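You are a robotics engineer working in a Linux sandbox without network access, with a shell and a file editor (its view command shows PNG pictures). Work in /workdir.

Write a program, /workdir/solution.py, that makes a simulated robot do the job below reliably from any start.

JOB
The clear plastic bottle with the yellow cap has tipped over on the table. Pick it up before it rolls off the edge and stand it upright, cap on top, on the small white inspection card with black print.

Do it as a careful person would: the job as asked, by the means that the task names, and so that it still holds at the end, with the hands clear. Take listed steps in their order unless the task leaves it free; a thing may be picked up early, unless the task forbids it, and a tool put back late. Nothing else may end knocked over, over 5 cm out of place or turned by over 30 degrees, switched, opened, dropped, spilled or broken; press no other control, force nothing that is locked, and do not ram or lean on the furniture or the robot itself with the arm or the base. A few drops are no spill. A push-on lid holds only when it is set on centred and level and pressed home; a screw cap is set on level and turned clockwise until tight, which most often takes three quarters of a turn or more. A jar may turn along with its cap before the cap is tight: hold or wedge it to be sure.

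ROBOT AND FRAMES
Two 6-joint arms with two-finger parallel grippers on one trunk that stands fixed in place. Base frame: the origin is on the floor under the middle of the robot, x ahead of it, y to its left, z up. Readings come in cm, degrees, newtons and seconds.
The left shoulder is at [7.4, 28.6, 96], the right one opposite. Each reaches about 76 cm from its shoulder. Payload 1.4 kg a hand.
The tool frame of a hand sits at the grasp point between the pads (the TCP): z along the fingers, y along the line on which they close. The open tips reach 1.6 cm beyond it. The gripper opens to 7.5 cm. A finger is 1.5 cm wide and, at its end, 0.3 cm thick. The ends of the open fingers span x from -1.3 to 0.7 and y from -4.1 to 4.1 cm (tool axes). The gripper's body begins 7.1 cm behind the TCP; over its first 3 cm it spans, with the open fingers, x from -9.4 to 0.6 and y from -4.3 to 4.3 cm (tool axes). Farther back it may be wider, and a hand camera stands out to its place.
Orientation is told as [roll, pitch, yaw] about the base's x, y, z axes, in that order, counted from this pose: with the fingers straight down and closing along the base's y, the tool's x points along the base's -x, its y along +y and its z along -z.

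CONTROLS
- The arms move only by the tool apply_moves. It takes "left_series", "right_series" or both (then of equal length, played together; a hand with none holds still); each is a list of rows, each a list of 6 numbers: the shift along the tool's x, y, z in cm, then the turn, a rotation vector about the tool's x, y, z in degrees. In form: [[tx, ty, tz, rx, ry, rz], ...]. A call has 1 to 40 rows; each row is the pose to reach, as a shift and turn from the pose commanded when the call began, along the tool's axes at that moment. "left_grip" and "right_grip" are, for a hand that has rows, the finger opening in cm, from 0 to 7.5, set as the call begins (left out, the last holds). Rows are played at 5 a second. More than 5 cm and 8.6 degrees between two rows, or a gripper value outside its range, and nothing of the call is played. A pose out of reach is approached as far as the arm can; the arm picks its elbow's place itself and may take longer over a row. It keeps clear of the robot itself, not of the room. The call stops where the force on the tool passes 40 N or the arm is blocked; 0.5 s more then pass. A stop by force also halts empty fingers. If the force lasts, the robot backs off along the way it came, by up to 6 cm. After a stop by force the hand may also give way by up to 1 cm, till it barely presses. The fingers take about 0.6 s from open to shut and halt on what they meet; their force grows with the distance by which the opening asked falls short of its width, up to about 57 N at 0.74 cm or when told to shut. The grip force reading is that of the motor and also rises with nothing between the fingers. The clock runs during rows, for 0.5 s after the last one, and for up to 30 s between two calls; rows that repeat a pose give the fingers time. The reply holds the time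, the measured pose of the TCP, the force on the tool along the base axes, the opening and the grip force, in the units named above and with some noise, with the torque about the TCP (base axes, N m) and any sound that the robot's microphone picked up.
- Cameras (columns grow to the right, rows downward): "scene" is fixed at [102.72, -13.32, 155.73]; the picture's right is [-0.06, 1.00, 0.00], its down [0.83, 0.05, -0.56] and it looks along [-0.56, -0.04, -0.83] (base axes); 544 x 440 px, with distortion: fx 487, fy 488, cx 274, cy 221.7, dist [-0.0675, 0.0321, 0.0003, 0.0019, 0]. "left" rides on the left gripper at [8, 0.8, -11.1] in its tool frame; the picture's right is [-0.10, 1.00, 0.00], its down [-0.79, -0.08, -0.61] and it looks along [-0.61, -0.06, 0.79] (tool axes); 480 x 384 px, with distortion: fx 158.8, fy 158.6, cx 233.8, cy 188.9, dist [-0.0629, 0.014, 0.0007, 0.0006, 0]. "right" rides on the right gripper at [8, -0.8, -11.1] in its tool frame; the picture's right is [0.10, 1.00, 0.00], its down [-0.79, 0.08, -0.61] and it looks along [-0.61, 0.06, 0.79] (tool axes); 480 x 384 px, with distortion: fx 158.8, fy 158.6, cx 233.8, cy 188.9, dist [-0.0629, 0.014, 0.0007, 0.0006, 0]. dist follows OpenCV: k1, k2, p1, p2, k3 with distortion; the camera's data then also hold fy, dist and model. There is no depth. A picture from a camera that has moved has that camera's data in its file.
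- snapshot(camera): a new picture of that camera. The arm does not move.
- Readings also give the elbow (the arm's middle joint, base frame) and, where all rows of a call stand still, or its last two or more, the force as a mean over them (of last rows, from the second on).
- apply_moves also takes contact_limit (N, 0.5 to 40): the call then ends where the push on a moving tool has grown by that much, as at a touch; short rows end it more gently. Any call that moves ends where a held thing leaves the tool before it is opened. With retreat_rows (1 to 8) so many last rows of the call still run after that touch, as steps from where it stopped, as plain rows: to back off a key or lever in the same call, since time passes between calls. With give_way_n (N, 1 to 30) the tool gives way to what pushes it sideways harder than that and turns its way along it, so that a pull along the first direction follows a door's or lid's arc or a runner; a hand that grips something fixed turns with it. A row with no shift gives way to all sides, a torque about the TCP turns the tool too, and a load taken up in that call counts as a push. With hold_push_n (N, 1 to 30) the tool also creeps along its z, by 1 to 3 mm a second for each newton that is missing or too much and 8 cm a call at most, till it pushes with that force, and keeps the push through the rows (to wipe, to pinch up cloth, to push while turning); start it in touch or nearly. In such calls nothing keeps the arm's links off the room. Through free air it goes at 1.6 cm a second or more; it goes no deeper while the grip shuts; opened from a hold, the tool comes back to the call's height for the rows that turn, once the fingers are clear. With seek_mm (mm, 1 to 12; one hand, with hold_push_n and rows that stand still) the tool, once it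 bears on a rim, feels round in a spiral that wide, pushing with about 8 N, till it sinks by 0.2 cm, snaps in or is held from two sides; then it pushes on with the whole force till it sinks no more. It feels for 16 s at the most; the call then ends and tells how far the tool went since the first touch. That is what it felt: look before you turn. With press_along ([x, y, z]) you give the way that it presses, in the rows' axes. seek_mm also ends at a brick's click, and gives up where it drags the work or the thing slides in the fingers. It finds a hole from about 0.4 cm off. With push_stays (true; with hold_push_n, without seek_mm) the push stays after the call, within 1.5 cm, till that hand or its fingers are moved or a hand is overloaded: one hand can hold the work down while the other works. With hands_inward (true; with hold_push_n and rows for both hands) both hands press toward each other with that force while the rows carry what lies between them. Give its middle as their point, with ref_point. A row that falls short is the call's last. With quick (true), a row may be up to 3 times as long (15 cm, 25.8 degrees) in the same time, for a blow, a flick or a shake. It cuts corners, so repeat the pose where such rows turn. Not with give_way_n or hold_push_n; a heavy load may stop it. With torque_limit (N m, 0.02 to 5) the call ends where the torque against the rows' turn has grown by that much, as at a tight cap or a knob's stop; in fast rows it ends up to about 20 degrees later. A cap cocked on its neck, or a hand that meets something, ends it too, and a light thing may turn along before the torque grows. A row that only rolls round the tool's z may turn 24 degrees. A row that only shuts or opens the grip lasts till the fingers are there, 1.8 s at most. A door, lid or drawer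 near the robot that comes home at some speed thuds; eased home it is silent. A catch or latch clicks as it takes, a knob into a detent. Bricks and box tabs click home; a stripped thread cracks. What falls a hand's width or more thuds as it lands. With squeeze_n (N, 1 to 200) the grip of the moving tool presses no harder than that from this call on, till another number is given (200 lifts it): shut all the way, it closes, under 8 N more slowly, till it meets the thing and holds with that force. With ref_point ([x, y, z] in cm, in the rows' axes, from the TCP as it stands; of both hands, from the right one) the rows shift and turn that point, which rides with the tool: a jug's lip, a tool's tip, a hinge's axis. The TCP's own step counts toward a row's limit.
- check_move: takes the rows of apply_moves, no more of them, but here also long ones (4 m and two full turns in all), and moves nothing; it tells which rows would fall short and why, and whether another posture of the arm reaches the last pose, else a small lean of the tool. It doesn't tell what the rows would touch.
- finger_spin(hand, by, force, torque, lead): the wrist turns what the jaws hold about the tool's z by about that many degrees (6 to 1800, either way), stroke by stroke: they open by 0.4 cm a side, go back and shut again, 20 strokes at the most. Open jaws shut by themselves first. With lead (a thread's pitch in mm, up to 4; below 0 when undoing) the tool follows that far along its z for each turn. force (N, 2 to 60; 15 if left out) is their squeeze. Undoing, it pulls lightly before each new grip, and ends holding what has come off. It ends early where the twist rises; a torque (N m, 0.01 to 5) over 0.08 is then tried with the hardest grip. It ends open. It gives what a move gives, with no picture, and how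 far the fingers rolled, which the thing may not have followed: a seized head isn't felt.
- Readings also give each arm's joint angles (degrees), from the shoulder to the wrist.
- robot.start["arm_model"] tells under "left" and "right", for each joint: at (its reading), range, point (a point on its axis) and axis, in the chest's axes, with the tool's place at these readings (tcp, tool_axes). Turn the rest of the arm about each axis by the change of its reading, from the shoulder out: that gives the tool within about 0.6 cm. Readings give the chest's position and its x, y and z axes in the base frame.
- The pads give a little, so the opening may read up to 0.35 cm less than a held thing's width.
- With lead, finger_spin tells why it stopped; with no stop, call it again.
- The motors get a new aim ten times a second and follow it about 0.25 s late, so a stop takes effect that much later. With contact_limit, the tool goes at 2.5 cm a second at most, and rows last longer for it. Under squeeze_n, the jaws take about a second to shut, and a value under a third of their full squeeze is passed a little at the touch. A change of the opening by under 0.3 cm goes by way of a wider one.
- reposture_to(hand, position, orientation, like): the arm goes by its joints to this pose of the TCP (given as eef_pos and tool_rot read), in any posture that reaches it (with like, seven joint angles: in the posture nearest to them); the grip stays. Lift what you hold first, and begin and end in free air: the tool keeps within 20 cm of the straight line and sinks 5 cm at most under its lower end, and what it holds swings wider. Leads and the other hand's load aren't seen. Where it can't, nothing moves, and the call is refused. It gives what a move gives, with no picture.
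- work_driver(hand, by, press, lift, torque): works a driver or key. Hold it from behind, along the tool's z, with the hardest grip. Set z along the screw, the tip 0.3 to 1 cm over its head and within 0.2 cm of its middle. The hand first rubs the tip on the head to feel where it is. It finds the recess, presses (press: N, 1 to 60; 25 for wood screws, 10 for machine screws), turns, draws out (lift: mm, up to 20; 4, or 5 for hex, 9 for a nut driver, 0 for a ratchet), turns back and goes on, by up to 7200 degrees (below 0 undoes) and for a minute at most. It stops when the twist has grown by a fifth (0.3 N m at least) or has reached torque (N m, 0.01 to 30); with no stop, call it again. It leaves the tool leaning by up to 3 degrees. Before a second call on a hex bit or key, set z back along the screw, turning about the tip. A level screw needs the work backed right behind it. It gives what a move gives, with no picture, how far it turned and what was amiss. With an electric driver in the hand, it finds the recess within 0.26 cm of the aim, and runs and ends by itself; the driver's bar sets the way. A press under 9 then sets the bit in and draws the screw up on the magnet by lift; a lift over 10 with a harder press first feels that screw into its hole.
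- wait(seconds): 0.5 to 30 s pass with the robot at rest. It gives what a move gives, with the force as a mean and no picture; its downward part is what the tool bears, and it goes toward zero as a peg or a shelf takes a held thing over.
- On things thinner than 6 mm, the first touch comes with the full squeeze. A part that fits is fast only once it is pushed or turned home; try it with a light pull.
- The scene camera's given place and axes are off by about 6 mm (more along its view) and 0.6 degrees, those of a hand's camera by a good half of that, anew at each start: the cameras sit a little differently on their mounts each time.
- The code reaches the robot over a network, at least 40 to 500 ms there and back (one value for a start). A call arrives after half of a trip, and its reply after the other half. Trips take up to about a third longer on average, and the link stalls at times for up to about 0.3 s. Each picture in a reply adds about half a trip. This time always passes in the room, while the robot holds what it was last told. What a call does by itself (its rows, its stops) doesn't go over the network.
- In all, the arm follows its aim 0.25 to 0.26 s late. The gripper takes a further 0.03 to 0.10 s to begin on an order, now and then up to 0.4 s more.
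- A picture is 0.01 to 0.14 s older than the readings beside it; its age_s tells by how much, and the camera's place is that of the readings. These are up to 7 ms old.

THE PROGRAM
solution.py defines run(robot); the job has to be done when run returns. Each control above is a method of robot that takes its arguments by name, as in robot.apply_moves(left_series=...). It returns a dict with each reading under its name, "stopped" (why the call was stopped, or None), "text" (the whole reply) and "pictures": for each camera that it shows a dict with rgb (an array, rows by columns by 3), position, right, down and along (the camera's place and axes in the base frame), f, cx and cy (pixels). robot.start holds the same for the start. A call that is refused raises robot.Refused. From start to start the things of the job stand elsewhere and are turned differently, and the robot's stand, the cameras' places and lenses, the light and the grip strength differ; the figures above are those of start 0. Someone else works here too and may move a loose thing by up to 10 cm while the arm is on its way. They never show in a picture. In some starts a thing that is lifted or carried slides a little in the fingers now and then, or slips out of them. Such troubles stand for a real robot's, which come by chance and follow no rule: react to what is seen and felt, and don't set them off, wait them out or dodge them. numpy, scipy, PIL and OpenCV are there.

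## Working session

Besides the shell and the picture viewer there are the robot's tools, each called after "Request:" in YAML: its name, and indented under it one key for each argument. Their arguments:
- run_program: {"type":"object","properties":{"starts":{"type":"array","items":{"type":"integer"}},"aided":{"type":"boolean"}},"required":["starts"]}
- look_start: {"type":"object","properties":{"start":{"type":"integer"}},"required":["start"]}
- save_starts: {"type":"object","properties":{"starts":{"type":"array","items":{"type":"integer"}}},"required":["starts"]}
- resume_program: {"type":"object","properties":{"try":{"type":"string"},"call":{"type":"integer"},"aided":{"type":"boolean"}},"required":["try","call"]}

Start 0 reads:
time_s: 0.0
left_eef_pos: [26.83, 5.51, 97.2]
left_tool_rot: [0.0, -0.5, -0.2]
left_contact_force: [0.1, -0.2, 0.4]
left_wrist_torque: [0.0, -0.01, 0.0]
left_finger_gap: 7.5
left_grasp_force: 0.1
left_joint angles: [44.3, 17.2, 0.0, 86.5, 76.0, 90.3, 44.1]
left_elbow: [12.9, 23.17, 121.4]
right_eef_pos: [32.55, -22.31, 97.2]
right_tool_rot: [0.5, -0.2, -0.1]
right_contact_force: [0.2, 0.4, -0.8]
right_wrist_torque: [0.02, 0.03, -0.01]
right_finger_gap: 7.48
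right_grasp_force: 0.0
right_joint angles: [13.7, 9.9, 0.0, 95.6, 74.2, 89.6, 13.9]
right_elbow: [12.58, -28.52, 122.1]
chest position: [0.01, -0.02, 96.01]
chest axes: [[1.0, -0.0002, 0.0], [0.0002, 1.0, 0.0], [0.0, 0.0, 1.0]]
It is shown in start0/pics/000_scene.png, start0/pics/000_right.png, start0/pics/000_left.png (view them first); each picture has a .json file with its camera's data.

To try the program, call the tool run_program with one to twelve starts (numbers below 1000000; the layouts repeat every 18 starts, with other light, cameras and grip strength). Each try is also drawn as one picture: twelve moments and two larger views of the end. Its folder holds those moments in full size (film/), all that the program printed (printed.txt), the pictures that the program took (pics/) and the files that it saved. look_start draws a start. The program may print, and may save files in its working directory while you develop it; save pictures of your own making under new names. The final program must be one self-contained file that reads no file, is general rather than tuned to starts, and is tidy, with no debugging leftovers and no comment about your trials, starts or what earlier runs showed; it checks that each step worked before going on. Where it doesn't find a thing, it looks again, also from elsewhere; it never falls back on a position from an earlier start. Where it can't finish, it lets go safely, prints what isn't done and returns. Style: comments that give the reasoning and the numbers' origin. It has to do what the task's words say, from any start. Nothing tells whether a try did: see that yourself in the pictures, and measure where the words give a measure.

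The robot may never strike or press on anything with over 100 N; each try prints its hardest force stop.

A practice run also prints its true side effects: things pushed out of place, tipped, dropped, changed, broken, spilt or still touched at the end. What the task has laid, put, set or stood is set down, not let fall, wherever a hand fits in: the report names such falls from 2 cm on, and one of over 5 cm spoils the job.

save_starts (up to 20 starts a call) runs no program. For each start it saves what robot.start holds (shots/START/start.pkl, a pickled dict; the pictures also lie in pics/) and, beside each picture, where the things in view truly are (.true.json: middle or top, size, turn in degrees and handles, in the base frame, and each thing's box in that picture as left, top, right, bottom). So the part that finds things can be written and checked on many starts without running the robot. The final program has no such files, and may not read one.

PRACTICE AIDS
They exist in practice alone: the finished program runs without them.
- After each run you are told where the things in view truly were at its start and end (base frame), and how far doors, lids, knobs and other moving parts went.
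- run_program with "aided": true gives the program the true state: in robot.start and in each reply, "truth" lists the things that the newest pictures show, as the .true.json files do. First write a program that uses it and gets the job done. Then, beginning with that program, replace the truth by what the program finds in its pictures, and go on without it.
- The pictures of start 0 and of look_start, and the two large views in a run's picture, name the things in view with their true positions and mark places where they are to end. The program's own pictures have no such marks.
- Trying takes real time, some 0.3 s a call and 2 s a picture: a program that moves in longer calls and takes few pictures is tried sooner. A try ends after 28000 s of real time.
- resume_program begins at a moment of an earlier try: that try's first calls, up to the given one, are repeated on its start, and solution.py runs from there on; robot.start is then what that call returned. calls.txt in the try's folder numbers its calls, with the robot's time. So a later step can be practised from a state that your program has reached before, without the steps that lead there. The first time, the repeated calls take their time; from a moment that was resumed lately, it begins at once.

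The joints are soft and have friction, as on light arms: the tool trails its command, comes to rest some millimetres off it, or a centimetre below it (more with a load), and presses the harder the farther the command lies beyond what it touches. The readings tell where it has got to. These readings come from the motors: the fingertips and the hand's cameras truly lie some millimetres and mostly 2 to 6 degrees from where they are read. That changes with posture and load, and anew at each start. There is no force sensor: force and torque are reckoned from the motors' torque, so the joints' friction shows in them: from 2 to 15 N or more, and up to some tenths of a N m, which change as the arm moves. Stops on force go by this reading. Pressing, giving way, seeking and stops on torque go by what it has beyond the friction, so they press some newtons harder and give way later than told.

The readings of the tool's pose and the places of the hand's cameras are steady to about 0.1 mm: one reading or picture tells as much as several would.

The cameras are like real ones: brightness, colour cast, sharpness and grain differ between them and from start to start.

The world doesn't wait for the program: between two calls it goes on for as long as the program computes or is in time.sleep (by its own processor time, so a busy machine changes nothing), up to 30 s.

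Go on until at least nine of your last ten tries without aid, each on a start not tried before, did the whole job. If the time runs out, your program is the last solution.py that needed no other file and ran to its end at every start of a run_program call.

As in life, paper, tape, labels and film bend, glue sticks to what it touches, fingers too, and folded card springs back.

```bash
cd /workdir; ls -laR . | head -50; cat start0/pics/*.json; nproc; python3 -c "import cv2, scipy, numpy; print(cv2.__version__, scipy.__version__, numpy.__version__)"
```

```text
.:
total 16
drwxr-xr-x  4 agent agent 4096 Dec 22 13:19 .
drwxr-xr-x 22 root  root  4096 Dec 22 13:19 ..
drwxr-xr-x  2 agent agent 4096 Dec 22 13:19 pics
drwxr-xr-x  3 agent agent 4096 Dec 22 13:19 start0

./pics:
total 8
drwxr-xr-x 2 agent agent 4096 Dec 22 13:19 .
drwxr-xr-x 4 agent agent 4096 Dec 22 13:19 ..

./start0:
total 12
drwxr-xr-x 3 agent agent 4096 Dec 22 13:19 .
drwxr-xr-x 4 agent agent 4096 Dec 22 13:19 ..
drwxr-xr-x 2 agent agent 4096 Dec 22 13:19 pics

./start0/pics:
total 700
drwxr-xr-x 2 agent agent   4096 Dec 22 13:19 .
drwxr-xr-x 3 agent agent   4096 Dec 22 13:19 ..
-rw-r--r-- 1 agent agent    272 Jan  1  1970 000_left.json
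-rw-r--r-- 1 agent agent 209737 Jan  1  1970 000_left.png
-rw-r--r-- 1 agent agent    269 Jan  1  1970 000_right.json
-rw-r--r-- 1 agent agent 219351 Jan  1  1970 000_right.png
-rw-r--r-- 1 agent agent    272 Jan  1  1970 000_scene.json
-rw-r--r-- 1 agent agent 261405 Jan  1  1970 000_scene.png
{"position": [18.73, 6.21, 108.24], "right": [0.1012, 0.9948, 0.0006], "down": [0.7814, -0.0798, 0.6189], "along": [0.6157, -0.0622, -0.7855], "f": 158.8, "cx": 233.8, "cy": 188.9, "fy": 158.6, "dist": [-0.0629, 0.014, 0.0007, 0.0006, 0], "model": "radial", "age_s": 0.04}{"position": [24.34, -23.11, 108.3], "right": [-0.0945, 0.9955, 0.0073], "down": [0.7848, 0.07, 0.6158], "along": [0.6124, 0.064, -0.7879], "f": 158.8, "cx": 233.8, "cy": 188.9, "fy": 158.6, "dist": [-0.0629, 0.014, 0.0007, 0.0006, 0], "model": "radial", "age_s": 0.05}{"position": [102.72, -13.32, 155.73], "right": [-0.063, 0.998, 0.0], "down": [0.8254, 0.0521, -0.5621], "along": [-0.561, -0.0354, -0.8271], "f": 487.0, "cx": 274.0, "cy": 221.7, "fy": 488.0, "dist": [-0.0675, 0.0321, 0.0003, 0.0019, 0], "model": "radial", "age_s": 0.07}2
4.12.0 1.16.1 2.3.5
```

View /workdir/start0/pics/000_scene.png

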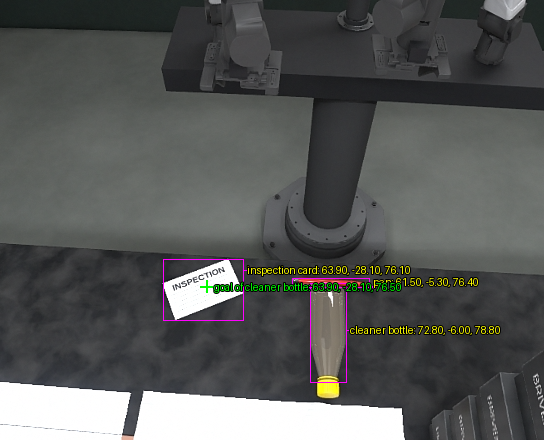

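View /workdir/start0/pics/000_right.png

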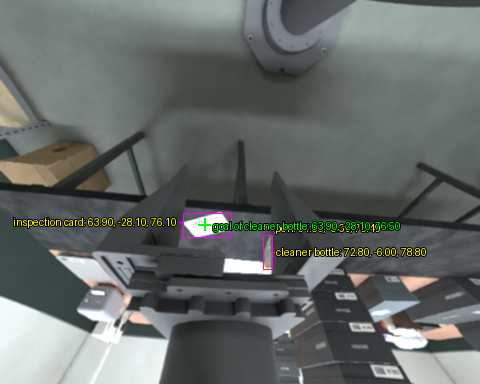

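View /workdir/start0/pics/000_left.png

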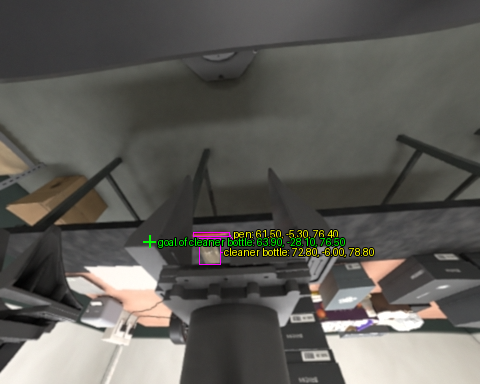

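Request:
save_starts:
  starts: [0,1,2,3,4,5,6,7,8,9,10,11,12,13,14,15,16,17,18,19]

```text
shots/0: start.pkl, pics/000_scene.true.json, pics/000_right.true.json, pics/000_left.true.json
shots/1: start.pkl, pics/000_scene.true.json, pics/000_right.true.json, pics/000_left.true.json
shots/2: start.pkl, pics/000_scene.true.json, pics/000_right.true.json, pics/000_left.true.json
shots/3: start.pkl, pics/000_scene.true.json, pics/000_right.true.json, pics/000_left.true.json
shots/4: start.pkl, pics/000_scene.true.json, pics/000_right.true.json, pics/000_left.true.json
shots/5: start.pkl, pics/000_scene.true.json, pics/000_right.true.json, pics/000_left.true.json
shots/6: start.pkl, pics/000_scene.true.json, pics/000_right.true.json, pics/000_left.true.json
shots/7: start.pkl, pics/000_scene.true.json, pics/000_right.true.json, pics/000_left.true.json
shots/8: start.pkl, pics/000_scene.true.json, pics/000_right.true.json, pics/000_left.true.json
shots/9: start.pkl, pics/000_scene.true.json, pics/000_right.true.json, pics/000_left.true.json
shots/10: start.pkl, pics/000_scene.true.json, pics/000_right.true.json, pics/000_left.true.json
shots/11: start.pkl, pics/000_scene.true.json, pics/000_right.true.json, pics/000_left.true.json
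shots/12: start.pkl, pics/000_scene.true.json, pics/000_right.true.json, pics/000_left.true.json
shots/13: start.pkl, pics/000_scene.true.json, pics/000_right.true.json, pics/000_left.true.json
shots/14: start.pkl, pics/000_scene.true.json, pics/000_right.true.json, pics/000_left.true.json
shots/15: start.pkl, pics/000_scene.true.json, pics/000_right.true.json, pics/000_left.true.json
shots/16: start.pkl, pics/000_scene.true.json, pics/000_right.true.json, pics/000_left.true.json
shots/17: start.pkl, pics/000_scene.true.json, pics/000_right.true.json, pics/000_left.true.json
shots/18: start.pkl, pics/000_scene.true.json, pics/000_right.true.json, pics/000_left.true.json
shots/19: start.pkl, pics/000_scene.true.json, pics/000_right.true.json, pics/000_left.true.json
```

```bash
cd /workdir; ls shots/0/pics; cat shots/0/pics/000_scene.true.json; python3 -c "
import pickle, pprint
d=pickle.load(open('shots/0/start.pkl','rb'))
for k,v in d.items():
    if k=='pictures':
        for c,p in v.items(): print(c,{a:(b if a!='rgb' else b.shape) for a,b in p.items()})
    else: print(k); pprint.pprint(v,width=200)
"
python3 - <<'E'
import pickle, json, numpy as np, cv2
ims=[]
for s in range(20):
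    d=pickle.load(open(f'shots/{s}/start.pkl','rb'))
    im=d['pictures']['scene']['rgb'].copy()
    cv2.putText(im,str(s),(5,25),0,0.9,(255,0,0),2)
    ims.append(im)
    print(s, im.shape, d['pictures']['scene']['position'], d['left_eef_pos'], d['right_eef_pos'], d['chest position'])
    t=json.load(open(f'shots/{s}/pics/000_scene.true.json'))
    print('    ',t)
for k in range(0,20,6):
    g=ims[k:k+6]
    while len(g)<6: g.append(np.zeros_like(ims[0]))
    cv2.imwrite(f'pics/m{k}.png',np.vstack([np.hstack(g[:3]),np.hstack(g[3:])])[...,::-1])
E
```

```text
000_left.json
000_left.png
000_left.true.json
000_right.json
000_right.png
000_right.true.json
000_scene.json
000_scene.png
000_scene.true.json
{"time_s": 0.0, "things": [{"name": "cleaner bottle", "centre": [72.8, -6.0, 78.8], "size": [5.8, 5.8, 17.6], "yaw": -90.0, "tilt": 91, "foot_top_z": [75.2, 82.4], "box": [310, 283, 346, 382]}, {"name": "inspection card", "centre": [63.9, -28.1, 76.1], "size": [12.7, 7.6, 0.2], "yaw": 117.0, "tilt": 0, "foot_top_z": [76.0, 76.2], "box": [163, 259, 243, 320]}, {"name": "pen", "centre": [61.5, -5.3, 76.4], "size": [13.8, 1.3, 1.0], "yaw": -90.0, "tilt": 37, "foot_top_z": [75.6, 77.2], "box": [292, 278, 369, 287]}]}stopped
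None
text
('time_s: 0.0\n'
 'left_eef_pos: [26.83, 5.51, 97.2]\n'
 'left_tool_rot: [0.0, -0.5, -0.2]\n'
 'left_contact_force: [0.1, -0.2, 0.4]\n'
 'left_wrist_torque: [0.0, -0.01, 0.0]\n'
 'left_finger_gap: 7.5\n'
 'left_grasp_force: 0.1\n'
 'left_joint angles: [44.3, 17.2, 0.0, 86.5, 76.0, 90.3, 44.1]\n'
 'left_elbow: [12.9, 23.17, 121.4]\n'
 'right_eef_pos: [32.55, -22.31, 97.2]\n'
 'right_tool_rot: [0.5, -0.2, -0.1]\n'
 'right_contact_force: [0.2, 0.4, -0.8]\n'
 'right_wrist_torque: [0.02, 0.03, -0.01]\n'
 'right_finger_gap: 7.48\n'
 'right_grasp_force: 0.0\n'
 'right_joint angles: [13.7, 9.9, 0.0, 95.6, 74.2, 89.6, 13.9]\n'
 'right_elbow: [12.58, -28.52, 122.1]\n'
 'chest position: [0.01, -0.02, 96.01]\n'
 'chest axes: [[1.0, -0.0002, 0.0], [0.0002, 1.0, 0.0], [0.0, 0.0, 1.0]]')
time_s
0.0
left_eef_pos
[26.83, 5.51, 97.2]
left_tool_rot
[0.0, -0.5, -0.2]
left_contact_force
[0.1, -0.2, 0.4]
left_wrist_torque
[0.0, -0.01, 0.0]
left_finger_gap
7.5
left_grasp_force
0.1
left_joint angles
[44.3, 17.2, 0.0, 86.5, 76.0, 90.3, 44.1]
left_elbow
[12.9, 23.17, 121.4]
right_eef_pos
[32.55, -22.31, 97.2]
right_tool_rot
[0.5, -0.2, -0.1]
right_contact_force
[0.2, 0.4, -0.8]
right_wrist_torque
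[0.02, 0.03, -0.01]
right_finger_gap
7.48
right_grasp_force
0.0
right_joint angles
[13.7, 9.9, 0.0, 95.6, 74.2, 89.6, 13.9]
right_elbow
[12.58, -28.52, 122.1]
chest position
[0.01, -0.02, 96.01]
chest axes
[[1.0, -0.0002, 0.0], [0.0002, 1.0, 0.0], [0.0, 0.0, 1.0]]
scene {'position': array([102.72, -13.32, 155.73]), 'right': array([-0.063,  0.998,  0.   ]), 'down': array([ 0.8254,  0.0521, -0.5621]), 'along': array([-0.561 , -0.0354, -0.8271]), 'f': 487.0, 'cx': 274.0, 'cy': 221.7, 'fy': 488.0, 'dist': array([-0.0675,  0.0321,  0.0003,  0.0019,  0.    ]), 'model': 'radial', 'age_s': 0.07, 'rgb': (440, 544, 3)}
right {'position': array([ 24.34, -23.11, 108.3 ]), 'right': array([-0.0945,  0.9955,  0.0073]), 'down': array([0.7848, 0.07  , 0.6158]), 'along': array([ 0.6124,  0.064 , -0.7879]), 'f': 158.8, 'cx': 233.8, 'cy': 188.9, 'fy': 158.6, 'dist': array([-0.0629,  0.014 ,  0.0007,  0.0006,  0.    ]), 'model': 'radial', 'age_s': 0.05, 'rgb': (384, 480, 3)}
left {'position': array([ 18.73,   6.21, 108.24]), 'right': array([1.012e-01, 9.948e-01, 6.000e-04]), 'down': array([ 0.7814, -0.0798,  0.6189]), 'along': array([ 0.6157, -0.0622, -0.7855]), 'f': 158.8, 'cx': 233.8, 'cy': 188.9, 'fy': 158.6, 'dist': array([-0.0629,  0.014 ,  0.0007,  0.0006,  0.    ]), 'model': 'radial', 'age_s': 0.04, 'rgb': (384, 480, 3)}
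arm_model
{'left': {'at': [44.28, 17.21, 0.0, 86.48, 75.99, 90.33, 44.12],
          'axis': [[0.0, 0.0, -1.0], [0.6982, 0.7159, 0.0], [0.0, 0.0, 0.0], [0.6982, 0.7159, 0.0], [0.6982, 0.7159, 0.0], [0.7159, -0.6982, 0.0054], [-0.0079, -0.0003, 1.0]],
          'point': [[6.0, 30.0, -4.09], [7.43, 28.6, 0.0], [7.43, 28.6, 0.0], [13.02, 23.15, 25.22], [31.08, 5.54, 25.25], [33.94, 2.75, 17.87], [31.14, 5.51, 14.32]],
          'range': [[-148.0, 173.0], [-88.0, 118.0], [0.0, 0.0], [2.0, 175.0], [-88.0, 88.0], [2.0, 178.0], [-118.0, 118.0]],
          'slides': [False, False, False, False, False, False, False],
          'tcp': [26.84, 5.53, 1.18],
          'tool_axes': [[-1.0, 0.0029, -0.0079], [0.0029, 1.0, 0.0003], [0.0079, 0.0003, -1.0]]},
 'right': {'at': [13.74, 9.92, 0.0, 95.6, 74.17, 89.59, 13.87],
           'axis': [[0.0, 0.0, 1.0], [-0.2375, 0.9714, 0.0], [0.0, 0.0, 0.0], [-0.2375, 0.9714, 0.0], [-0.2375, 0.9714, 0.0], [-0.9714, -0.2375, -0.0054], [0.0036, 0.0082, -1.0]],
           'point': [[6.0, -30.0, -4.09], [7.94, -29.52, 0.0], [7.94, -29.52, 0.0], [12.36, -28.44, 26.01], [36.85, -22.45, 25.23], [40.73, -21.51, 17.85], [36.9, -22.42, 14.3]],
           'range': [[-148.0, 173.0], [-88.0, 118.0], [0.0, 0.0], [2.0, 175.0], [-88.0, 88.0], [2.0, 178.0], [-118.0, 118.0]],
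           'slides': [False, False, False, False, False, False, False],
           'tcp': [32.55, -22.3, 1.19],
           'tool_axes': [[-1.0, 0.0022, -0.0035], [0.0022, 1.0, 0.0082], [0.0036, 0.0082, -1.0]]}}
0 (440, 544, 3) [102.72 -13.32 155.73] [26.83, 5.51, 97.2] [32.55, -22.31, 97.2] [0.01, -0.02, 96.01]
     {'time_s': 0.0, 'things': [{'name': 'cleaner bottle', 'centre': [72.8, -6.0, 78.8], 'size': [5.8, 5.8, 17.6], 'yaw': -90.0, 'tilt': 91, 'foot_top_z': [75.2, 82.4], 'box': [310, 283, 346, 382]}, {'name': 'inspection card', 'centre': [63.9, -28.1, 76.1], 'size': [12.7, 7.6, 0.2], 'yaw': 117.0, 'tilt': 0, 'foot_top_z': [76.0, 76.2], 'box': [163, 259, 243, 320]}, {'name': 'pen', 'centre': [61.5, -5.3, 76.4], 'size': [13.8, 1.3, 1.0], 'yaw': -90.0, 'tilt': 37, 'foot_top_z': [75.6, 77.2], 'box': [292, 278, 369, 287]}]}
1 (440, 544, 3) [ 81.22 -36.1  149.89] [31.69, 23.22, 97.24] [31.83, -10.36, 97.21] [-0.0, 0.0, 96.01]
     {'time_s': 0.0, 'things': [{'name': 'cleaner bottle', 'centre': [72.8, 19.4, 78.8], 'size': [5.8, 5.8, 17.6], 'yaw': -90.0, 'tilt': 91, 'foot_top_z': [75.2, 82.4], 'box': [365, 216, 459, 278]}, {'name': 'inspection card', 'centre': [67.4, 1.0, 76.1], 'size': [12.7, 7.6, 0.2], 'yaw': -148.0, 'tilt': 0, 'foot_top_z': [76.0, 76.2], 'box': [298, 301, 378, 344]}, {'name': 'pen', 'centre': [61.5, 20.2, 76.4], 'size': [13.8, 1.3, 1.0], 'yaw': -90.0, 'tilt': 37, 'foot_top_z': [75.6, 77.2], 'box': [340, 205, 376, 254]}]}
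2 (440, 544, 3) [111.83 -31.86 143.16] [26.48, 6.38, 97.26] [32.06, -22.98, 99.51] [0.0, 0.01, 95.98]
     {'time_s': 0.0, 'things': [{'name': 'cleaner bottle', 'centre': [72.8, -1.4, 78.8], 'size': [5.8, 5.8, 17.6], 'yaw': -90.0, 'tilt': 91, 'foot_top_z': [75.2, 82.4], 'box': [320, 258, 382, 340]}, {'name': 'inspection card', 'centre': [73.9, -17.5, 76.1], 'size': [12.7, 7.6, 0.2], 'yaw': -165.0, 'tilt': 0, 'foot_top_z': [76.0, 76.2], 'box': [233, 307, 312, 384]}, {'name': 'pen', 'centre': [61.5, -0.7, 76.4], 'size': [13.8, 1.3, 1.0], 'yaw': -90.0, 'tilt': 37, 'foot_top_z': [75.6, 77.2], 'box': [298, 255, 361, 275]}]}
3 (440, 544, 3) [107.57 -12.46 145.3 ] [29.61, 15.56, 100.41] [31.13, -12.94, 97.57] [-0.0, 0.01, 96.01]
     {'time_s': 0.0, 'things': [{'name': 'cleaner bottle', 'centre': [67.8, 18.5, 78.8], 'size': [5.8, 5.8, 17.6], 'yaw': -90.0, 'tilt': 91, 'foot_top_z': [75.2, 82.4], 'box': [372, 271, 447, 374]}, {'name': 'inspection card', 'centre': [58.3, -15.7, 76.1], 'size': [12.7, 7.6, 0.2], 'yaw': 118.0, 'tilt': 0, 'foot_top_z': [76.0, 76.2], 'box': [120, 297, 220, 377]}, {'name': 'pen', 'centre': [56.5, 19.3, 76.4], 'size': [13.8, 1.3, 1.0], 'yaw': -90.0, 'tilt': 37, 'foot_top_z': [75.6, 77.2], 'box': [344, 270, 424, 289]}]}
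4 (440, 544, 3) [114.86 -17.71 139.43] [31.39, 10.5, 97.27] [30.16, -14.03, 97.15] [0.01, 0.01, 96.01]
     {'time_s': 0.0, 'things': [{'name': 'cleaner bottle', 'centre': [72.8, 0.9, 78.8], 'size': [5.8, 5.8, 17.6], 'yaw': -90.0, 'tilt': 91, 'foot_top_z': [75.2, 82.4], 'box': [301, 275, 357, 369]}, {'name': 'inspection card', 'centre': [71.7, -10.3, 76.1], 'size': [12.7, 7.6, 0.2], 'yaw': 20.0, 'tilt': 0, 'foot_top_z': [76.0, 76.2], 'box': [222, 307, 304, 386]}, {'name': 'pen', 'centre': [61.5, 1.6, 76.4], 'size': [13.8, 1.3, 1.0], 'yaw': -90.0, 'tilt': 37, 'foot_top_z': [75.6, 77.2], 'box': [278, 276, 352, 292]}]}
5 (440, 544, 3) [ 94.9   11.01 152.38] [26.78, 5.89, 97.24] [28.59, -26.84, 97.12] [-0.01, -0.0, 96.01]
     {'time_s': 0.0, 'things': [{'name': 'cleaner bottle', 'centre': [67.7, -6.3, 78.8], 'size': [5.8, 5.8, 17.6], 'yaw': -90.0, 'tilt': 91, 'foot_top_z': [75.2, 82.4], 'box': [232, 283, 309, 392]}, {'name': 'inspection card', 'centre': [65.3, -25.1, 76.1], 'size': [12.7, 7.6, 0.2], 'yaw': -110.0, 'tilt': 0, 'foot_top_z': [76.0, 76.2], 'box': [127, 248, 213, 329]}, {'name': 'pen', 'centre': [56.5, -5.6, 76.4], 'size': [13.8, 1.3, 1.0], 'yaw': -90.0, 'tilt': 37, 'foot_top_z': [75.6, 77.2], 'box': [265, 272, 346, 309]}]}
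6 (440, 544, 3) [102.68 -14.47 146.88] [26.48, 6.34, 97.12] [31.14, -24.18, 99.7] [-0.02, 0.01, 95.99]
     {'time_s': 0.0, 'things': [{'name': 'cleaner bottle', 'centre': [67.7, -6.4, 78.8], 'size': [5.8, 5.8, 17.6], 'yaw': -90.0, 'tilt': 91, 'foot_top_z': [75.2, 82.4], 'box': [291, 278, 331, 375]}, {'name': 'inspection card', 'centre': [61.1, -20.5, 76.1], 'size': [12.7, 7.6, 0.2], 'yaw': 174.0, 'tilt': 0, 'foot_top_z': [76.0, 76.2], 'box': [200, 278, 252, 344]}, {'name': 'pen', 'centre': [56.5, -5.7, 76.4], 'size': [13.8, 1.3, 1.0], 'yaw': -90.0, 'tilt': 37, 'foot_top_z': [75.6, 77.2], 'box': [272, 278, 348, 287]}]}
7 (440, 544, 3) [ 89.32 -63.11 136.67] [31.48, 10.86, 97.2] [30.26, -13.77, 100.46] [0.01, 0.01, 95.99]
     {'time_s': 0.0, 'things': [{'name': 'cleaner bottle', 'centre': [72.8, 3.9, 78.8], 'size': [5.8, 5.8, 17.6], 'yaw': -90.0, 'tilt': 91, 'foot_top_z': [75.2, 82.4], 'box': [331, 215, 418, 264]}, {'name': 'inspection card', 'centre': [73.0, -16.4, 76.1], 'size': [12.7, 7.6, 0.2], 'yaw': 148.0, 'tilt': 0, 'foot_top_z': [76.0, 76.2], 'box': [293, 293, 377, 367]}, {'name': 'pen', 'centre': [61.5, 4.6, 76.4], 'size': [13.8, 1.3, 1.0], 'yaw': -90.0, 'tilt': 37, 'foot_top_z': [75.6, 77.2], 'box': [307, 213, 339, 252]}]}
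8 (440, 544, 3) [ 88.99  47.01 166.75] [28.38, 43.56, 97.05] [32.87, -21.81, 99.4] [0.02, -0.0, 96.02]
     {'time_s': 0.0, 'things': [{'name': 'cleaner bottle', 'centre': [72.8, 6.7, 78.8], 'size': [5.8, 5.8, 17.6], 'yaw': -90.0, 'tilt': 91, 'foot_top_z': [75.2, 82.4], 'box': [173, 305, 262, 375]}, {'name': 'inspection card', 'centre': [64.0, -24.5, 76.1], 'size': [12.7, 7.6, 0.2], 'yaw': -160.0, 'tilt': 0, 'foot_top_z': [76.0, 76.2], 'box': [139, 191, 206, 245]}]}
9 (440, 544, 3) [108.92 -24.2  155.53] [25.26, 47.4, 96.97] [32.01, -9.83, 97.21] [-0.01, 0.01, 95.99]
     {'time_s': 0.0, 'things': [{'name': 'cleaner bottle', 'centre': [77.8, 21.9, 78.8], 'size': [5.8, 5.8, 17.6], 'yaw': -90.0, 'tilt': 91, 'foot_top_z': [75.2, 82.4], 'box': [349, 220, 414, 289]}, {'name': 'inspection card', 'centre': [73.7, -14.0, 76.1], 'size': [12.7, 7.6, 0.2], 'yaw': -161.0, 'tilt': 0, 'foot_top_z': [76.0, 76.2], 'box': [184, 298, 260, 367]}]}
10 (440, 544, 3) [124.97 -17.14 140.24] [27.0, 45.4, 97.04] [30.68, -12.54, 97.17] [0.01, -0.01, 96.02]
     {'time_s': 0.0, 'things': [{'name': 'cleaner bottle', 'centre': [72.7, 13.1, 78.8], 'size': [5.8, 5.8, 17.6], 'yaw': -90.0, 'tilt': 91, 'foot_top_z': [75.2, 82.4], 'box': [340, 273, 406, 365]}, {'name': 'inspection card', 'centre': [63.2, -19.4, 76.1], 'size': [12.7, 7.6, 0.2], 'yaw': 165.0, 'tilt': 0, 'foot_top_z': [76.0, 76.2], 'box': [123, 305, 186, 369]}, {'name': 'pen', 'centre': [61.5, 13.8, 76.4], 'size': [13.8, 1.3, 1.0], 'yaw': -90.0, 'tilt': 37, 'foot_top_z': [75.6, 77.2], 'box': [314, 278, 390, 296]}]}
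11 (440, 544, 3) [ 95.48 -31.58 151.91] [31.57, 23.56, 97.12] [27.01, -4.46, 100.24] [0.0, -0.0, 96.01]
     {'time_s': 0.0, 'things': [{'name': 'cleaner bottle', 'centre': [72.8, 26.7, 78.8], 'size': [5.8, 5.8, 17.6], 'yaw': -89.0, 'tilt': 91, 'foot_top_z': [75.2, 82.4], 'box': [349, 196, 418, 252]}, {'name': 'inspection card', 'centre': [74.5, -5.3, 76.1], 'size': [12.7, 7.6, 0.2], 'yaw': -12.0, 'tilt': 0, 'foot_top_z': [76.0, 76.2], 'box': [258, 300, 329, 374]}, {'name': 'pen', 'centre': [61.5, 27.4, 76.4], 'size': [13.8, 1.3, 1.0], 'yaw': -90.0, 'tilt': 37, 'foot_top_z': [75.6, 77.2], 'box': [328, 191, 366, 223]}]}
12 (440, 544, 3) [115.84 -23.57 146.82] [27.77, 44.0, 99.67] [30.27, -13.89, 97.19] [-0.01, -0.01, 96.01]
     {'time_s': 0.0, 'things': [{'name': 'cleaner bottle', 'centre': [72.7, -0.9, 78.9], 'size': [5.8, 5.8, 17.6], 'yaw': -89.0, 'tilt': 90, 'foot_top_z': [75.3, 82.5], 'box': [269, 257, 325, 334]}, {'name': 'inspection card', 'centre': [72.9, -14.1, 76.1], 'size': [12.7, 7.6, 0.2], 'yaw': -164.0, 'tilt': 0, 'foot_top_z': [76.0, 76.2], 'box': [198, 299, 272, 369]}, {'name': 'pen', 'centre': [61.5, -0.1, 76.4], 'size': [13.8, 1.3, 1.0], 'yaw': -90.0, 'tilt': 37, 'foot_top_z': [75.6, 77.2], 'box': [249, 255, 311, 275]}]}
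13 (440, 544, 3) [ 37.28 -42.18 168.31] [28.4, 42.78, 96.96] [32.93, -21.72, 97.19] [0.01, 0.0, 95.99]
     {'time_s': 0.0, 'things': [{'name': 'cleaner bottle', 'centre': [72.8, 0.9, 78.8], 'size': [5.8, 5.8, 17.6], 'yaw': -90.0, 'tilt': 91, 'foot_top_z': [75.2, 82.4], 'box': [274, 181, 355, 238]}, {'name': 'inspection card', 'centre': [74.8, -23.4, 76.1], 'size': [12.7, 7.6, 0.2], 'yaw': -178.0, 'tilt': 0, 'foot_top_z': [76.0, 76.2], 'box': [363, 272, 445, 342]}, {'name': 'pen', 'centre': [61.5, 1.6, 76.4], 'size': [13.8, 1.3, 1.0], 'yaw': -90.0, 'tilt': 37, 'foot_top_z': [75.6, 77.2], 'box': [248, 207, 287, 263]}]}
14 (440, 544, 3) [144.51 -12.5  160.17] [30.42, 13.3, 97.21] [31.69, -10.31, 97.19] [-0.01, 0.01, 95.98]
     {'time_s': 0.0, 'things': [{'name': 'cleaner bottle', 'centre': [72.7, 11.9, 78.8], 'size': [5.8, 5.8, 17.6], 'yaw': -90.0, 'tilt': 91, 'foot_top_z': [75.2, 82.4], 'box': [321, 259, 357, 328]}, {'name': 'inspection card', 'centre': [70.1, -11.4, 76.1], 'size': [12.7, 7.6, 0.2], 'yaw': 32.0, 'tilt': 0, 'foot_top_z': [76.0, 76.2], 'box': [196, 283, 262, 337]}, {'name': 'pen', 'centre': [61.5, 12.7, 76.4], 'size': [13.8, 1.3, 1.0], 'yaw': -90.0, 'tilt': 37, 'foot_top_z': [75.6, 77.2], 'box': [304, 263, 362, 273]}]}
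15 (440, 544, 3) [ 92.28 -35.06 152.56] [30.87, 12.32, 97.22] [29.86, -14.4, 97.11] [0.02, -0.02, 96.0]
     {'time_s': 0.0, 'things': [{'name': 'cleaner bottle', 'centre': [72.8, 3.3, 78.8], 'size': [5.8, 5.8, 17.6], 'yaw': -89.0, 'tilt': 91, 'foot_top_z': [75.2, 82.4], 'box': [308, 237, 387, 308]}, {'name': 'inspection card', 'centre': [69.6, -14.5, 76.1], 'size': [12.7, 7.6, 0.2], 'yaw': -70.0, 'tilt': 0, 'foot_top_z': [76.0, 76.2], 'box': [234, 296, 304, 375]}, {'name': 'pen', 'centre': [61.5, 4.0, 76.4], 'size': [13.8, 1.3, 1.0], 'yaw': -90.0, 'tilt': 37, 'foot_top_z': [75.6, 77.2], 'box': [283, 224, 333, 266]}]}
16 (440, 544, 3) [107.1  -24.29 128.76] [35.67, 24.52, 97.11] [26.71, -5.75, 97.15] [-0.0, 0.0, 96.01]
     {'time_s': 0.0, 'things': [{'name': 'cleaner bottle', 'centre': [67.8, 24.5, 78.8], 'size': [5.8, 5.8, 17.6], 'yaw': -90.0, 'tilt': 91, 'foot_top_z': [75.2, 82.4], 'box': [379, 263, 467, 351]}, {'name': 'inspection card', 'centre': [58.8, 6.9, 76.1], 'size': [12.7, 7.6, 0.2], 'yaw': -26.0, 'tilt': 0, 'foot_top_z': [76.0, 76.2], 'box': [264, 302, 328, 367]}, {'name': 'pen', 'centre': [56.5, 25.3, 76.4], 'size': [13.8, 1.3, 1.0], 'yaw': -90.0, 'tilt': 37, 'foot_top_z': [75.6, 77.2], 'box': [347, 267, 416, 297]}]}
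17 (440, 544, 3) [101.78 -42.27 135.29] [34.31, 19.1, 97.18] [30.3, -13.69, 100.33] [0.01, 0.02, 95.98]
     {'time_s': 0.0, 'things': [{'name': 'cleaner bottle', 'centre': [72.8, 14.8, 78.8], 'size': [5.8, 5.8, 17.6], 'yaw': -89.0, 'tilt': 91, 'foot_top_z': [75.2, 82.4], 'box': [346, 227, 431, 291]}, {'name': 'inspection card', 'centre': [71.2, -6.1, 76.1], 'size': [12.7, 7.6, 0.2], 'yaw': 157.0, 'tilt': 0, 'foot_top_z': [76.0, 76.2], 'box': [270, 296, 344, 369]}, {'name': 'pen', 'centre': [61.5, 15.5, 76.4], 'size': [13.8, 1.3, 1.0], 'yaw': -90.0, 'tilt': 37, 'foot_top_z': [75.6, 77.2], 'box': [321, 225, 367, 258]}]}
18 (440, 544, 3) [ 16.75  74.87 188.51] [29.64, 40.54, 96.95] [30.71, -24.75, 97.19] [-0.02, 0.0, 96.01]
     {'time_s': 0.0, 'things': [{'name': 'cleaner bottle', 'centre': [72.8, -6.0, 78.8], 'size': [5.8, 5.8, 17.6], 'yaw': -90.0, 'tilt': 91, 'foot_top_z': [75.2, 82.4], 'box': [173, 187, 232, 218]}, {'name': 'inspection card', 'centre': [63.9, -28.1, 76.1], 'size': [12.7, 7.6, 0.2], 'yaw': 117.0, 'tilt': 0, 'foot_top_z': [76.0, 76.2], 'box': [247, 147, 276, 178]}, {'name': 'pen', 'centre': [61.5, -5.3, 76.4], 'size': [13.8, 1.3, 1.0], 'yaw': -90.0, 'tilt': 37, 'foot_top_z': [75.6, 77.2], 'box': [225, 200, 247, 238]}]}
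19 (440, 544, 3) [103.45 -35.66 131.24] [32.36, 22.25, 97.31] [26.63, -6.51, 97.17] [-0.01, -0.0, 95.99]
     {'time_s': 0.0, 'things': [{'name': 'cleaner bottle', 'centre': [72.8, 19.4, 78.8], 'size': [5.8, 5.8, 17.6], 'yaw': -90.0, 'tilt': 91, 'foot_top_z': [75.2, 82.4], 'box': [351, 237, 446, 308]}, {'name': 'inspection card', 'centre': [67.4, 1.0, 76.1], 'size': [12.7, 7.6, 0.2], 'yaw': -148.0, 'tilt': 0, 'foot_top_z': [76.0, 76.2], 'box': [250, 301, 343, 355]}, {'name': 'pen', 'centre': [61.5, 20.2, 76.4], 'size': [13.8, 1.3, 1.0], 'yaw': -90.0, 'tilt': 37, 'foot_top_z': [75.6, 77.2], 'box': [324, 237, 376, 271]}]}
```

View /workdir/pics/m0.png

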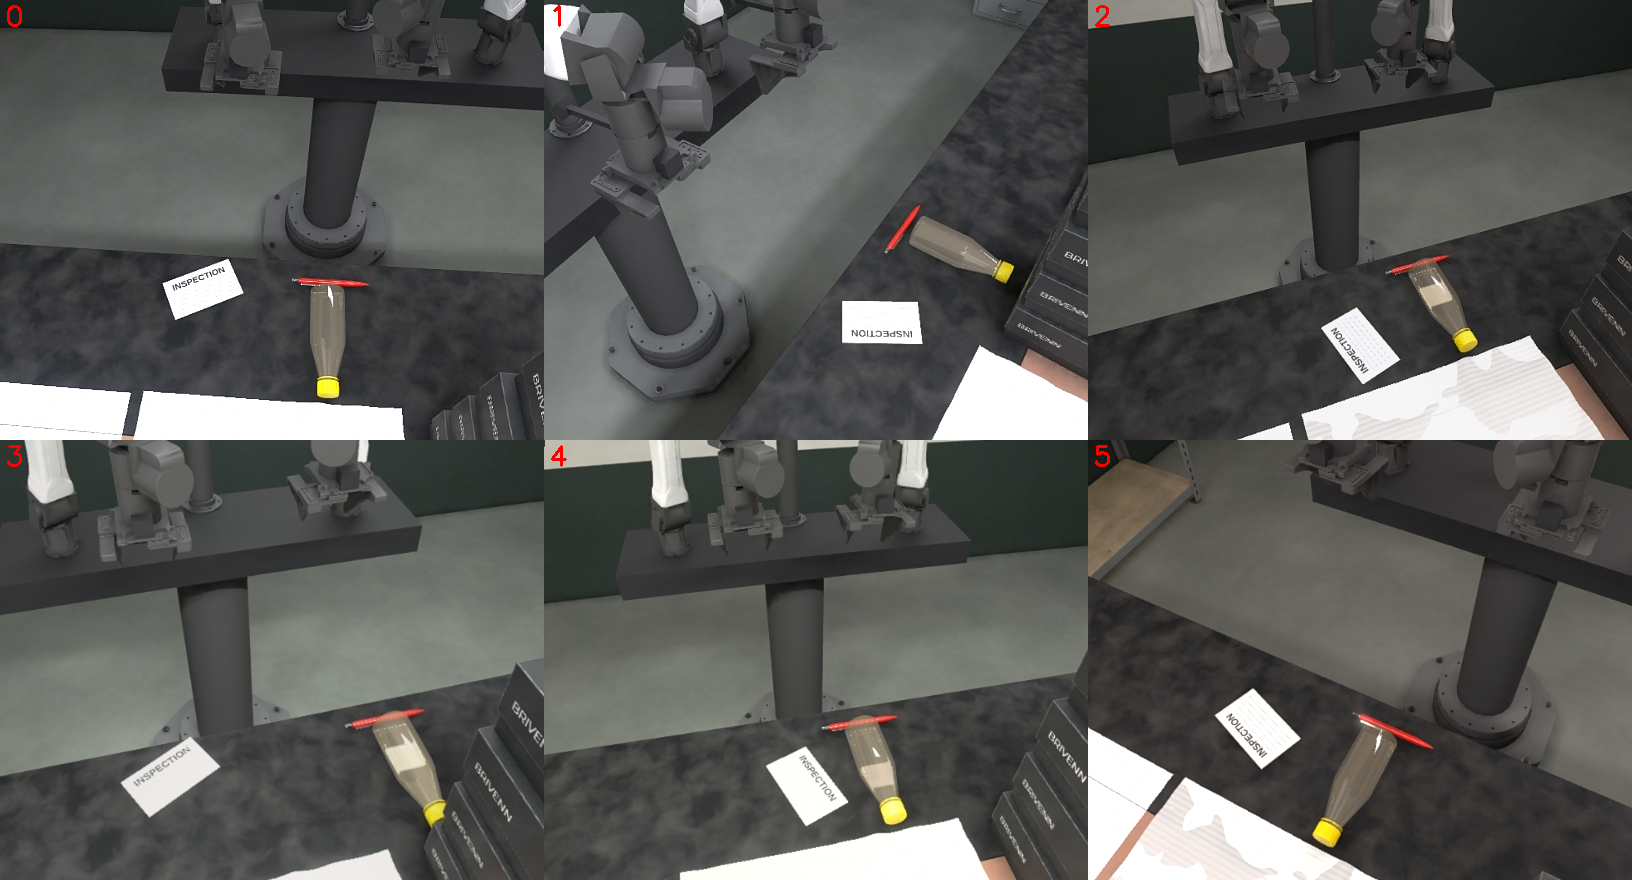

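View /workdir/pics/m6.png

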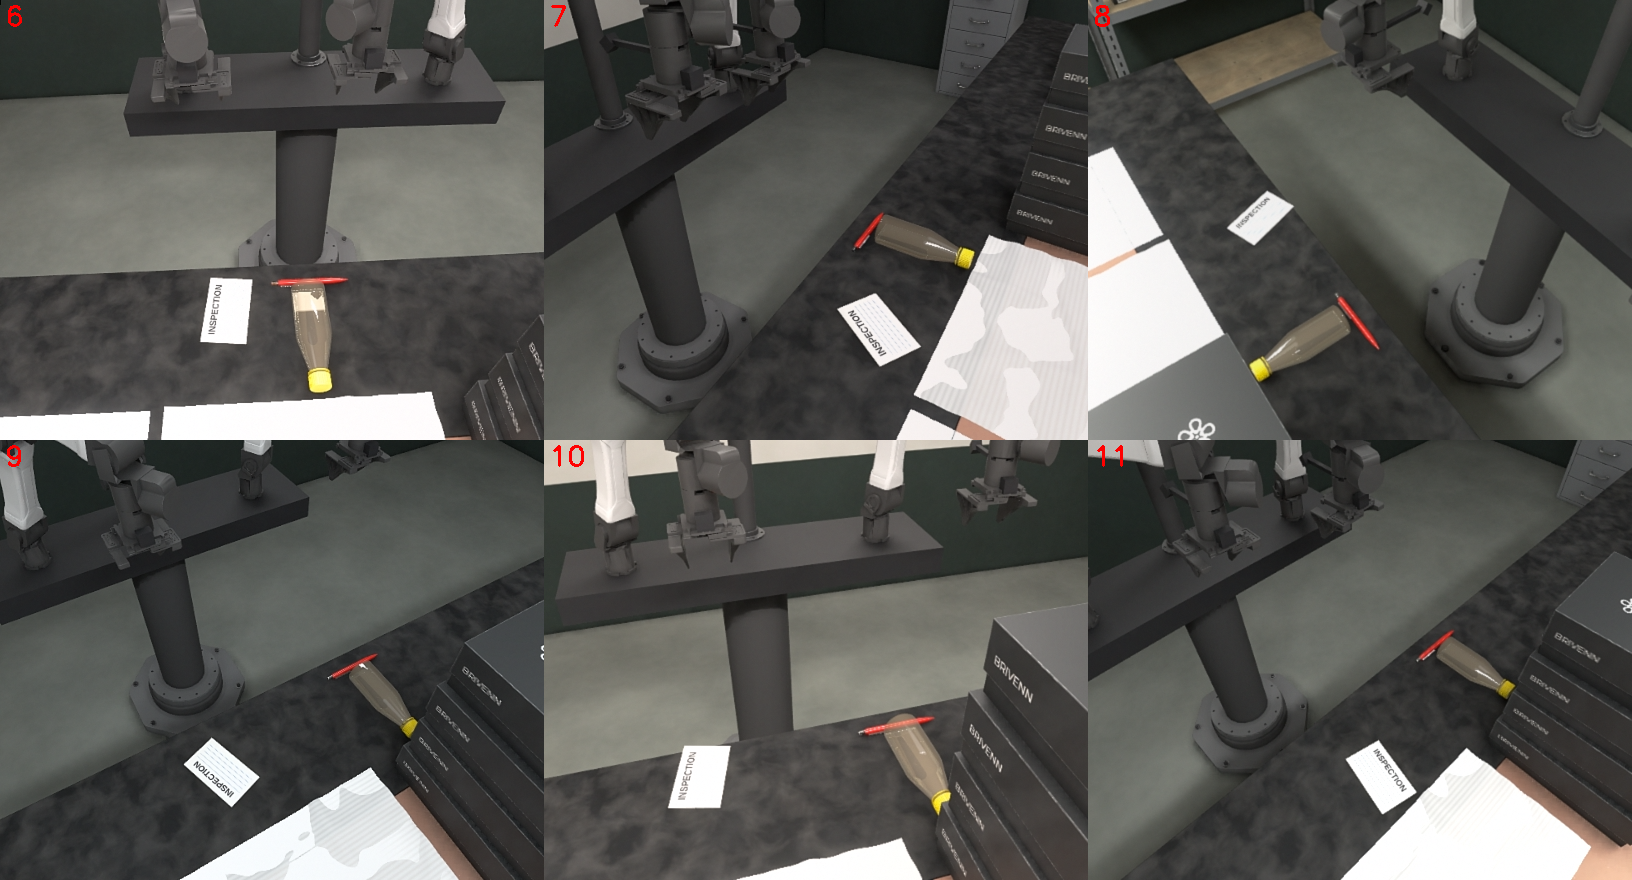

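View /workdir/pics/m12.png

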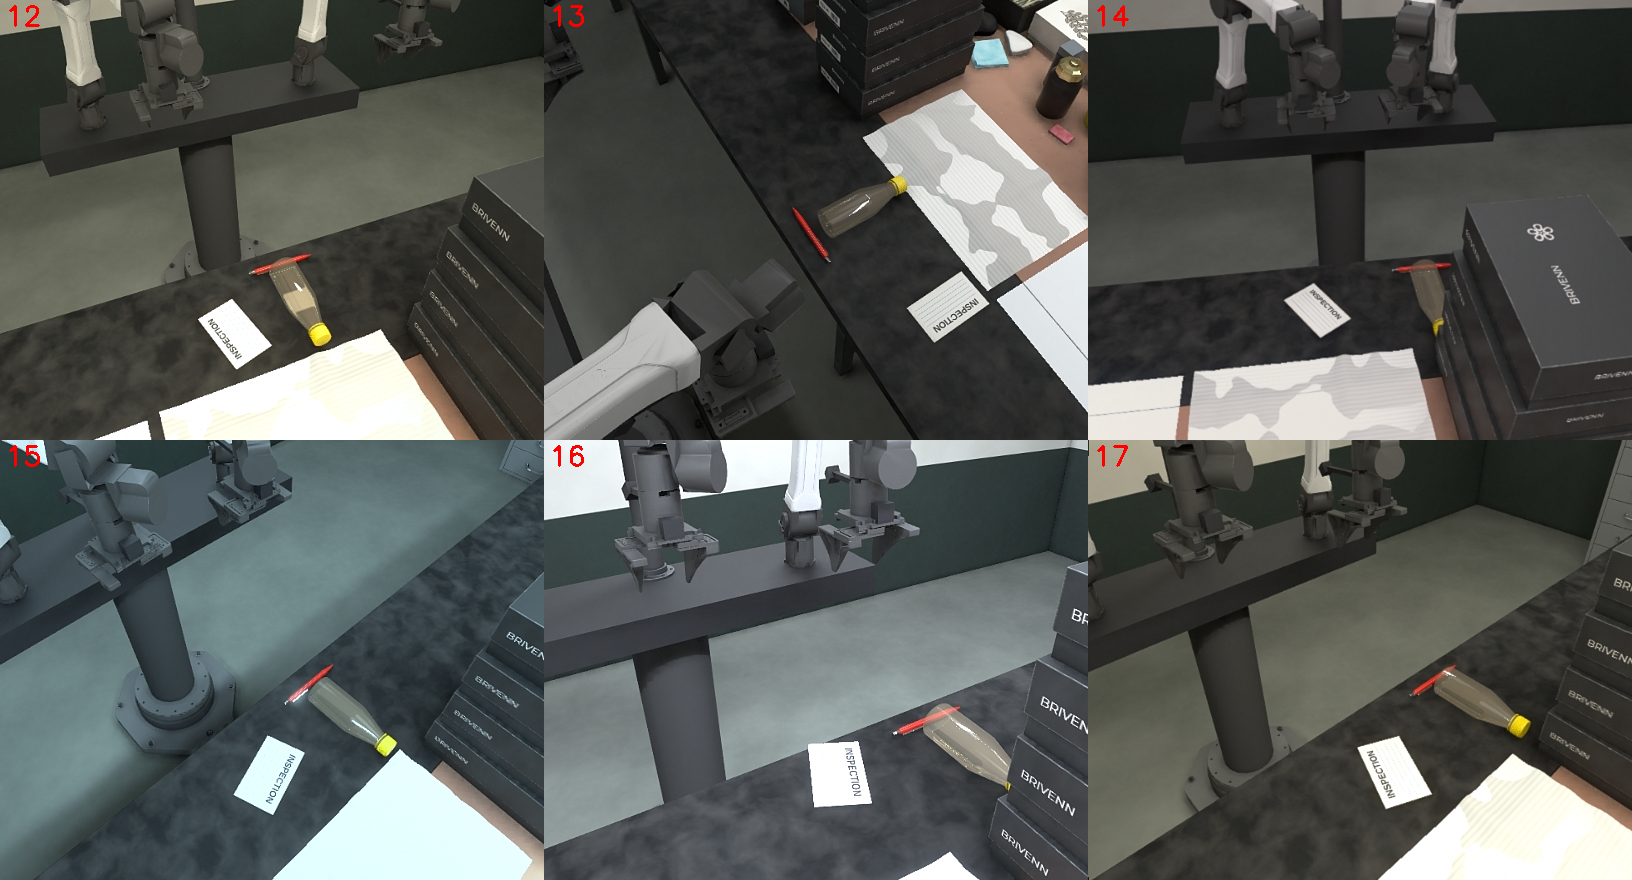

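View /workdir/pics/m18.png

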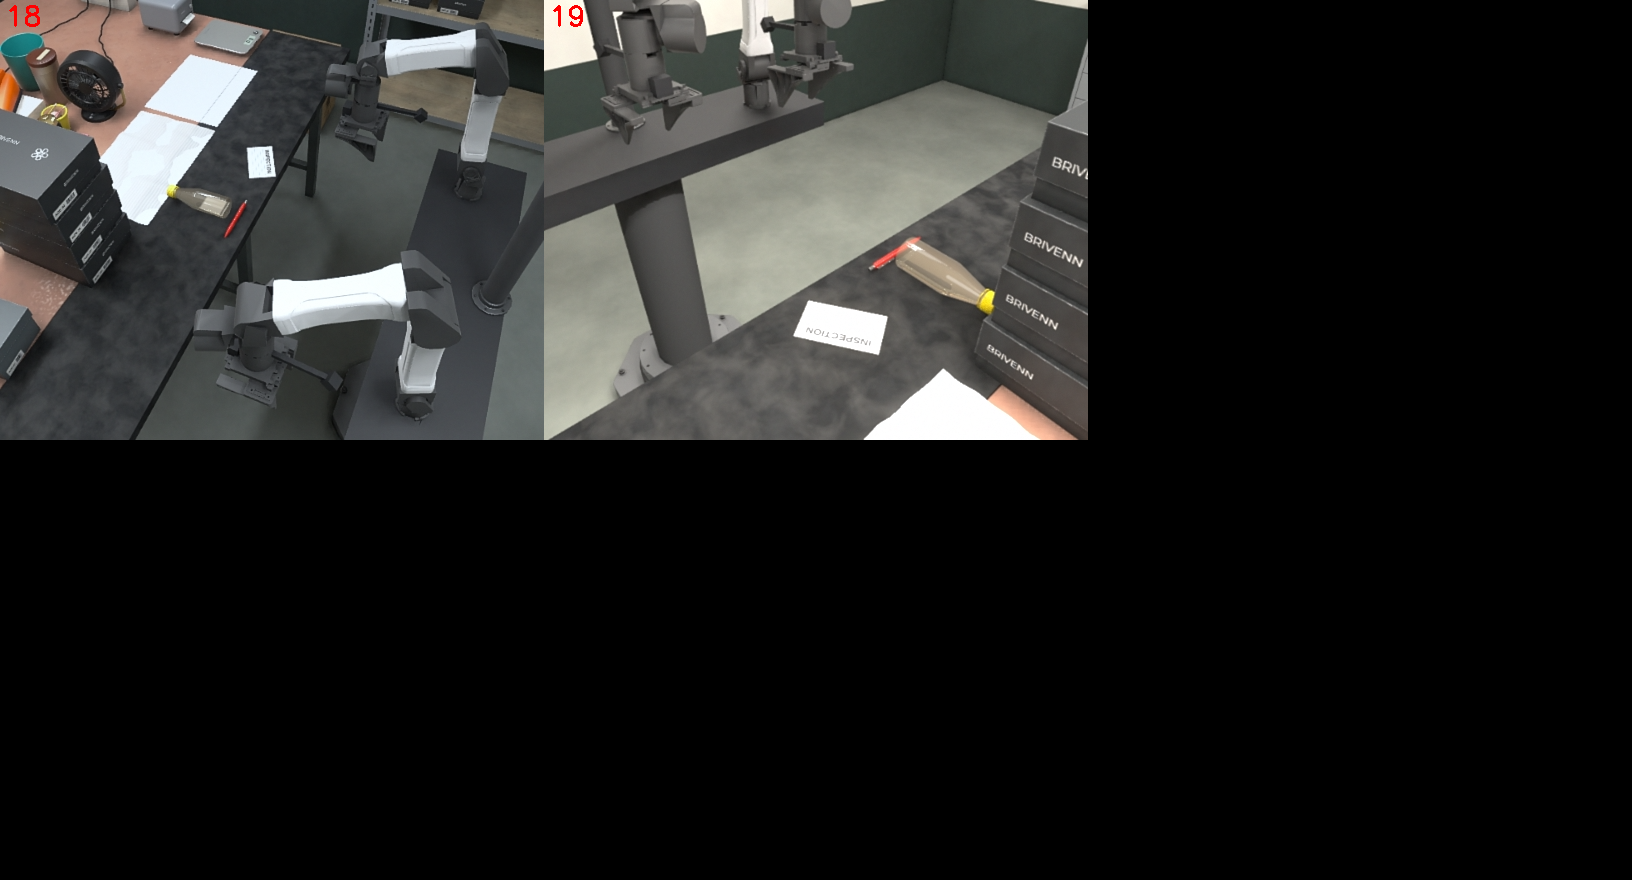

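```bash
cd /workdir; mkdir -p dev; cat > dev/common.py <<'E'
import pickle, json, numpy as np, cv2
from scipy.spatial.transform import Rotation as Rot
def load(s):
    d=pickle.load(open(f'/workdir/shots/{s}/start.pkl','rb'))
    t={}
    for c in ('left','right','scene'):
        for x in json.load(open(f'/workdir/shots/{s}/pics/000_{c}.true.json'))['things']: t[x['name']]=x
    return d,t
def proj(p,P):
    P=np.asarray(P,float)
    R=np.array([p['right'],p['down'],p['along']]); q=(P-p['position'])@R.T
    x=q[...,0]/q[...,2]; y=q[...,1]/q[...,2]; k1,k2,p1,p2,k3=p['dist']; r=x*x+y*y
    g=1+k1*r+k2*r*r+k3*r**3
    return np.stack([p['f']*(x*g+2*p1*x*y+p2*(r+2*x*x))+p['cx'],p['fy']*(y*g+p1*(r+2*y*y)+2*p2*x*y)+p['cy']],-1)
def ortho(p,z=76,x0=40,x1=115,y0=-55,y1=55,k=4):
    X,Y=np.meshgrid(np.arange(x1,x0,-1/k),np.arange(y1,y0,-1/k),indexing='ij')
    uv=proj(p,np.stack([X,Y,X*0+z],-1)).astype(np.float32)
    return cv2.remap(p['rgb'],uv[...,0],uv[...,1],cv2.INTER_LINEAR)
E
cd dev; python3 - <<'E'
from common import *
ims=[]
for s in (0,3,9,13,16,18):
    d,t=load(s); im=ortho(d['pictures']['scene']).copy()
    for x in range(40,115,10):
        cv2.line(im,(0,(115-x)*4),(440,(115-x)*4),(0,90,0)); cv2.putText(im,str(x),(0,(115-x)*4),0,.4,(0,255,0))
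    for y in range(-50,55,10):
        cv2.putText(im,str(y),((55-y)*4,295),0,.35,(0,255,0));cv2.line(im,((55-y)*4,280),((55-y)*4,300),(0,255,0))
    ims.append(im)
a=np.vstack([np.hstack(ims[:3]),np.hstack(ims[3:])])
cr=[]
for s in (0,5,13):
    d,t=load(s); p=d['pictures']['scene']; u,v=proj(p,np.array(t['cleaner bottle']['centre'])+[1,0,0]).astype(int)
    cr.append(cv2.resize(p['rgb'][v-73:v+73,u-73:u+73],(440,440),interpolation=cv2.INTER_CUBIC))
cv2.imwrite('../pics/o.png',np.vstack([a,np.hstack(cr)])[...,::-1])
E
```

```text
(no output)
```

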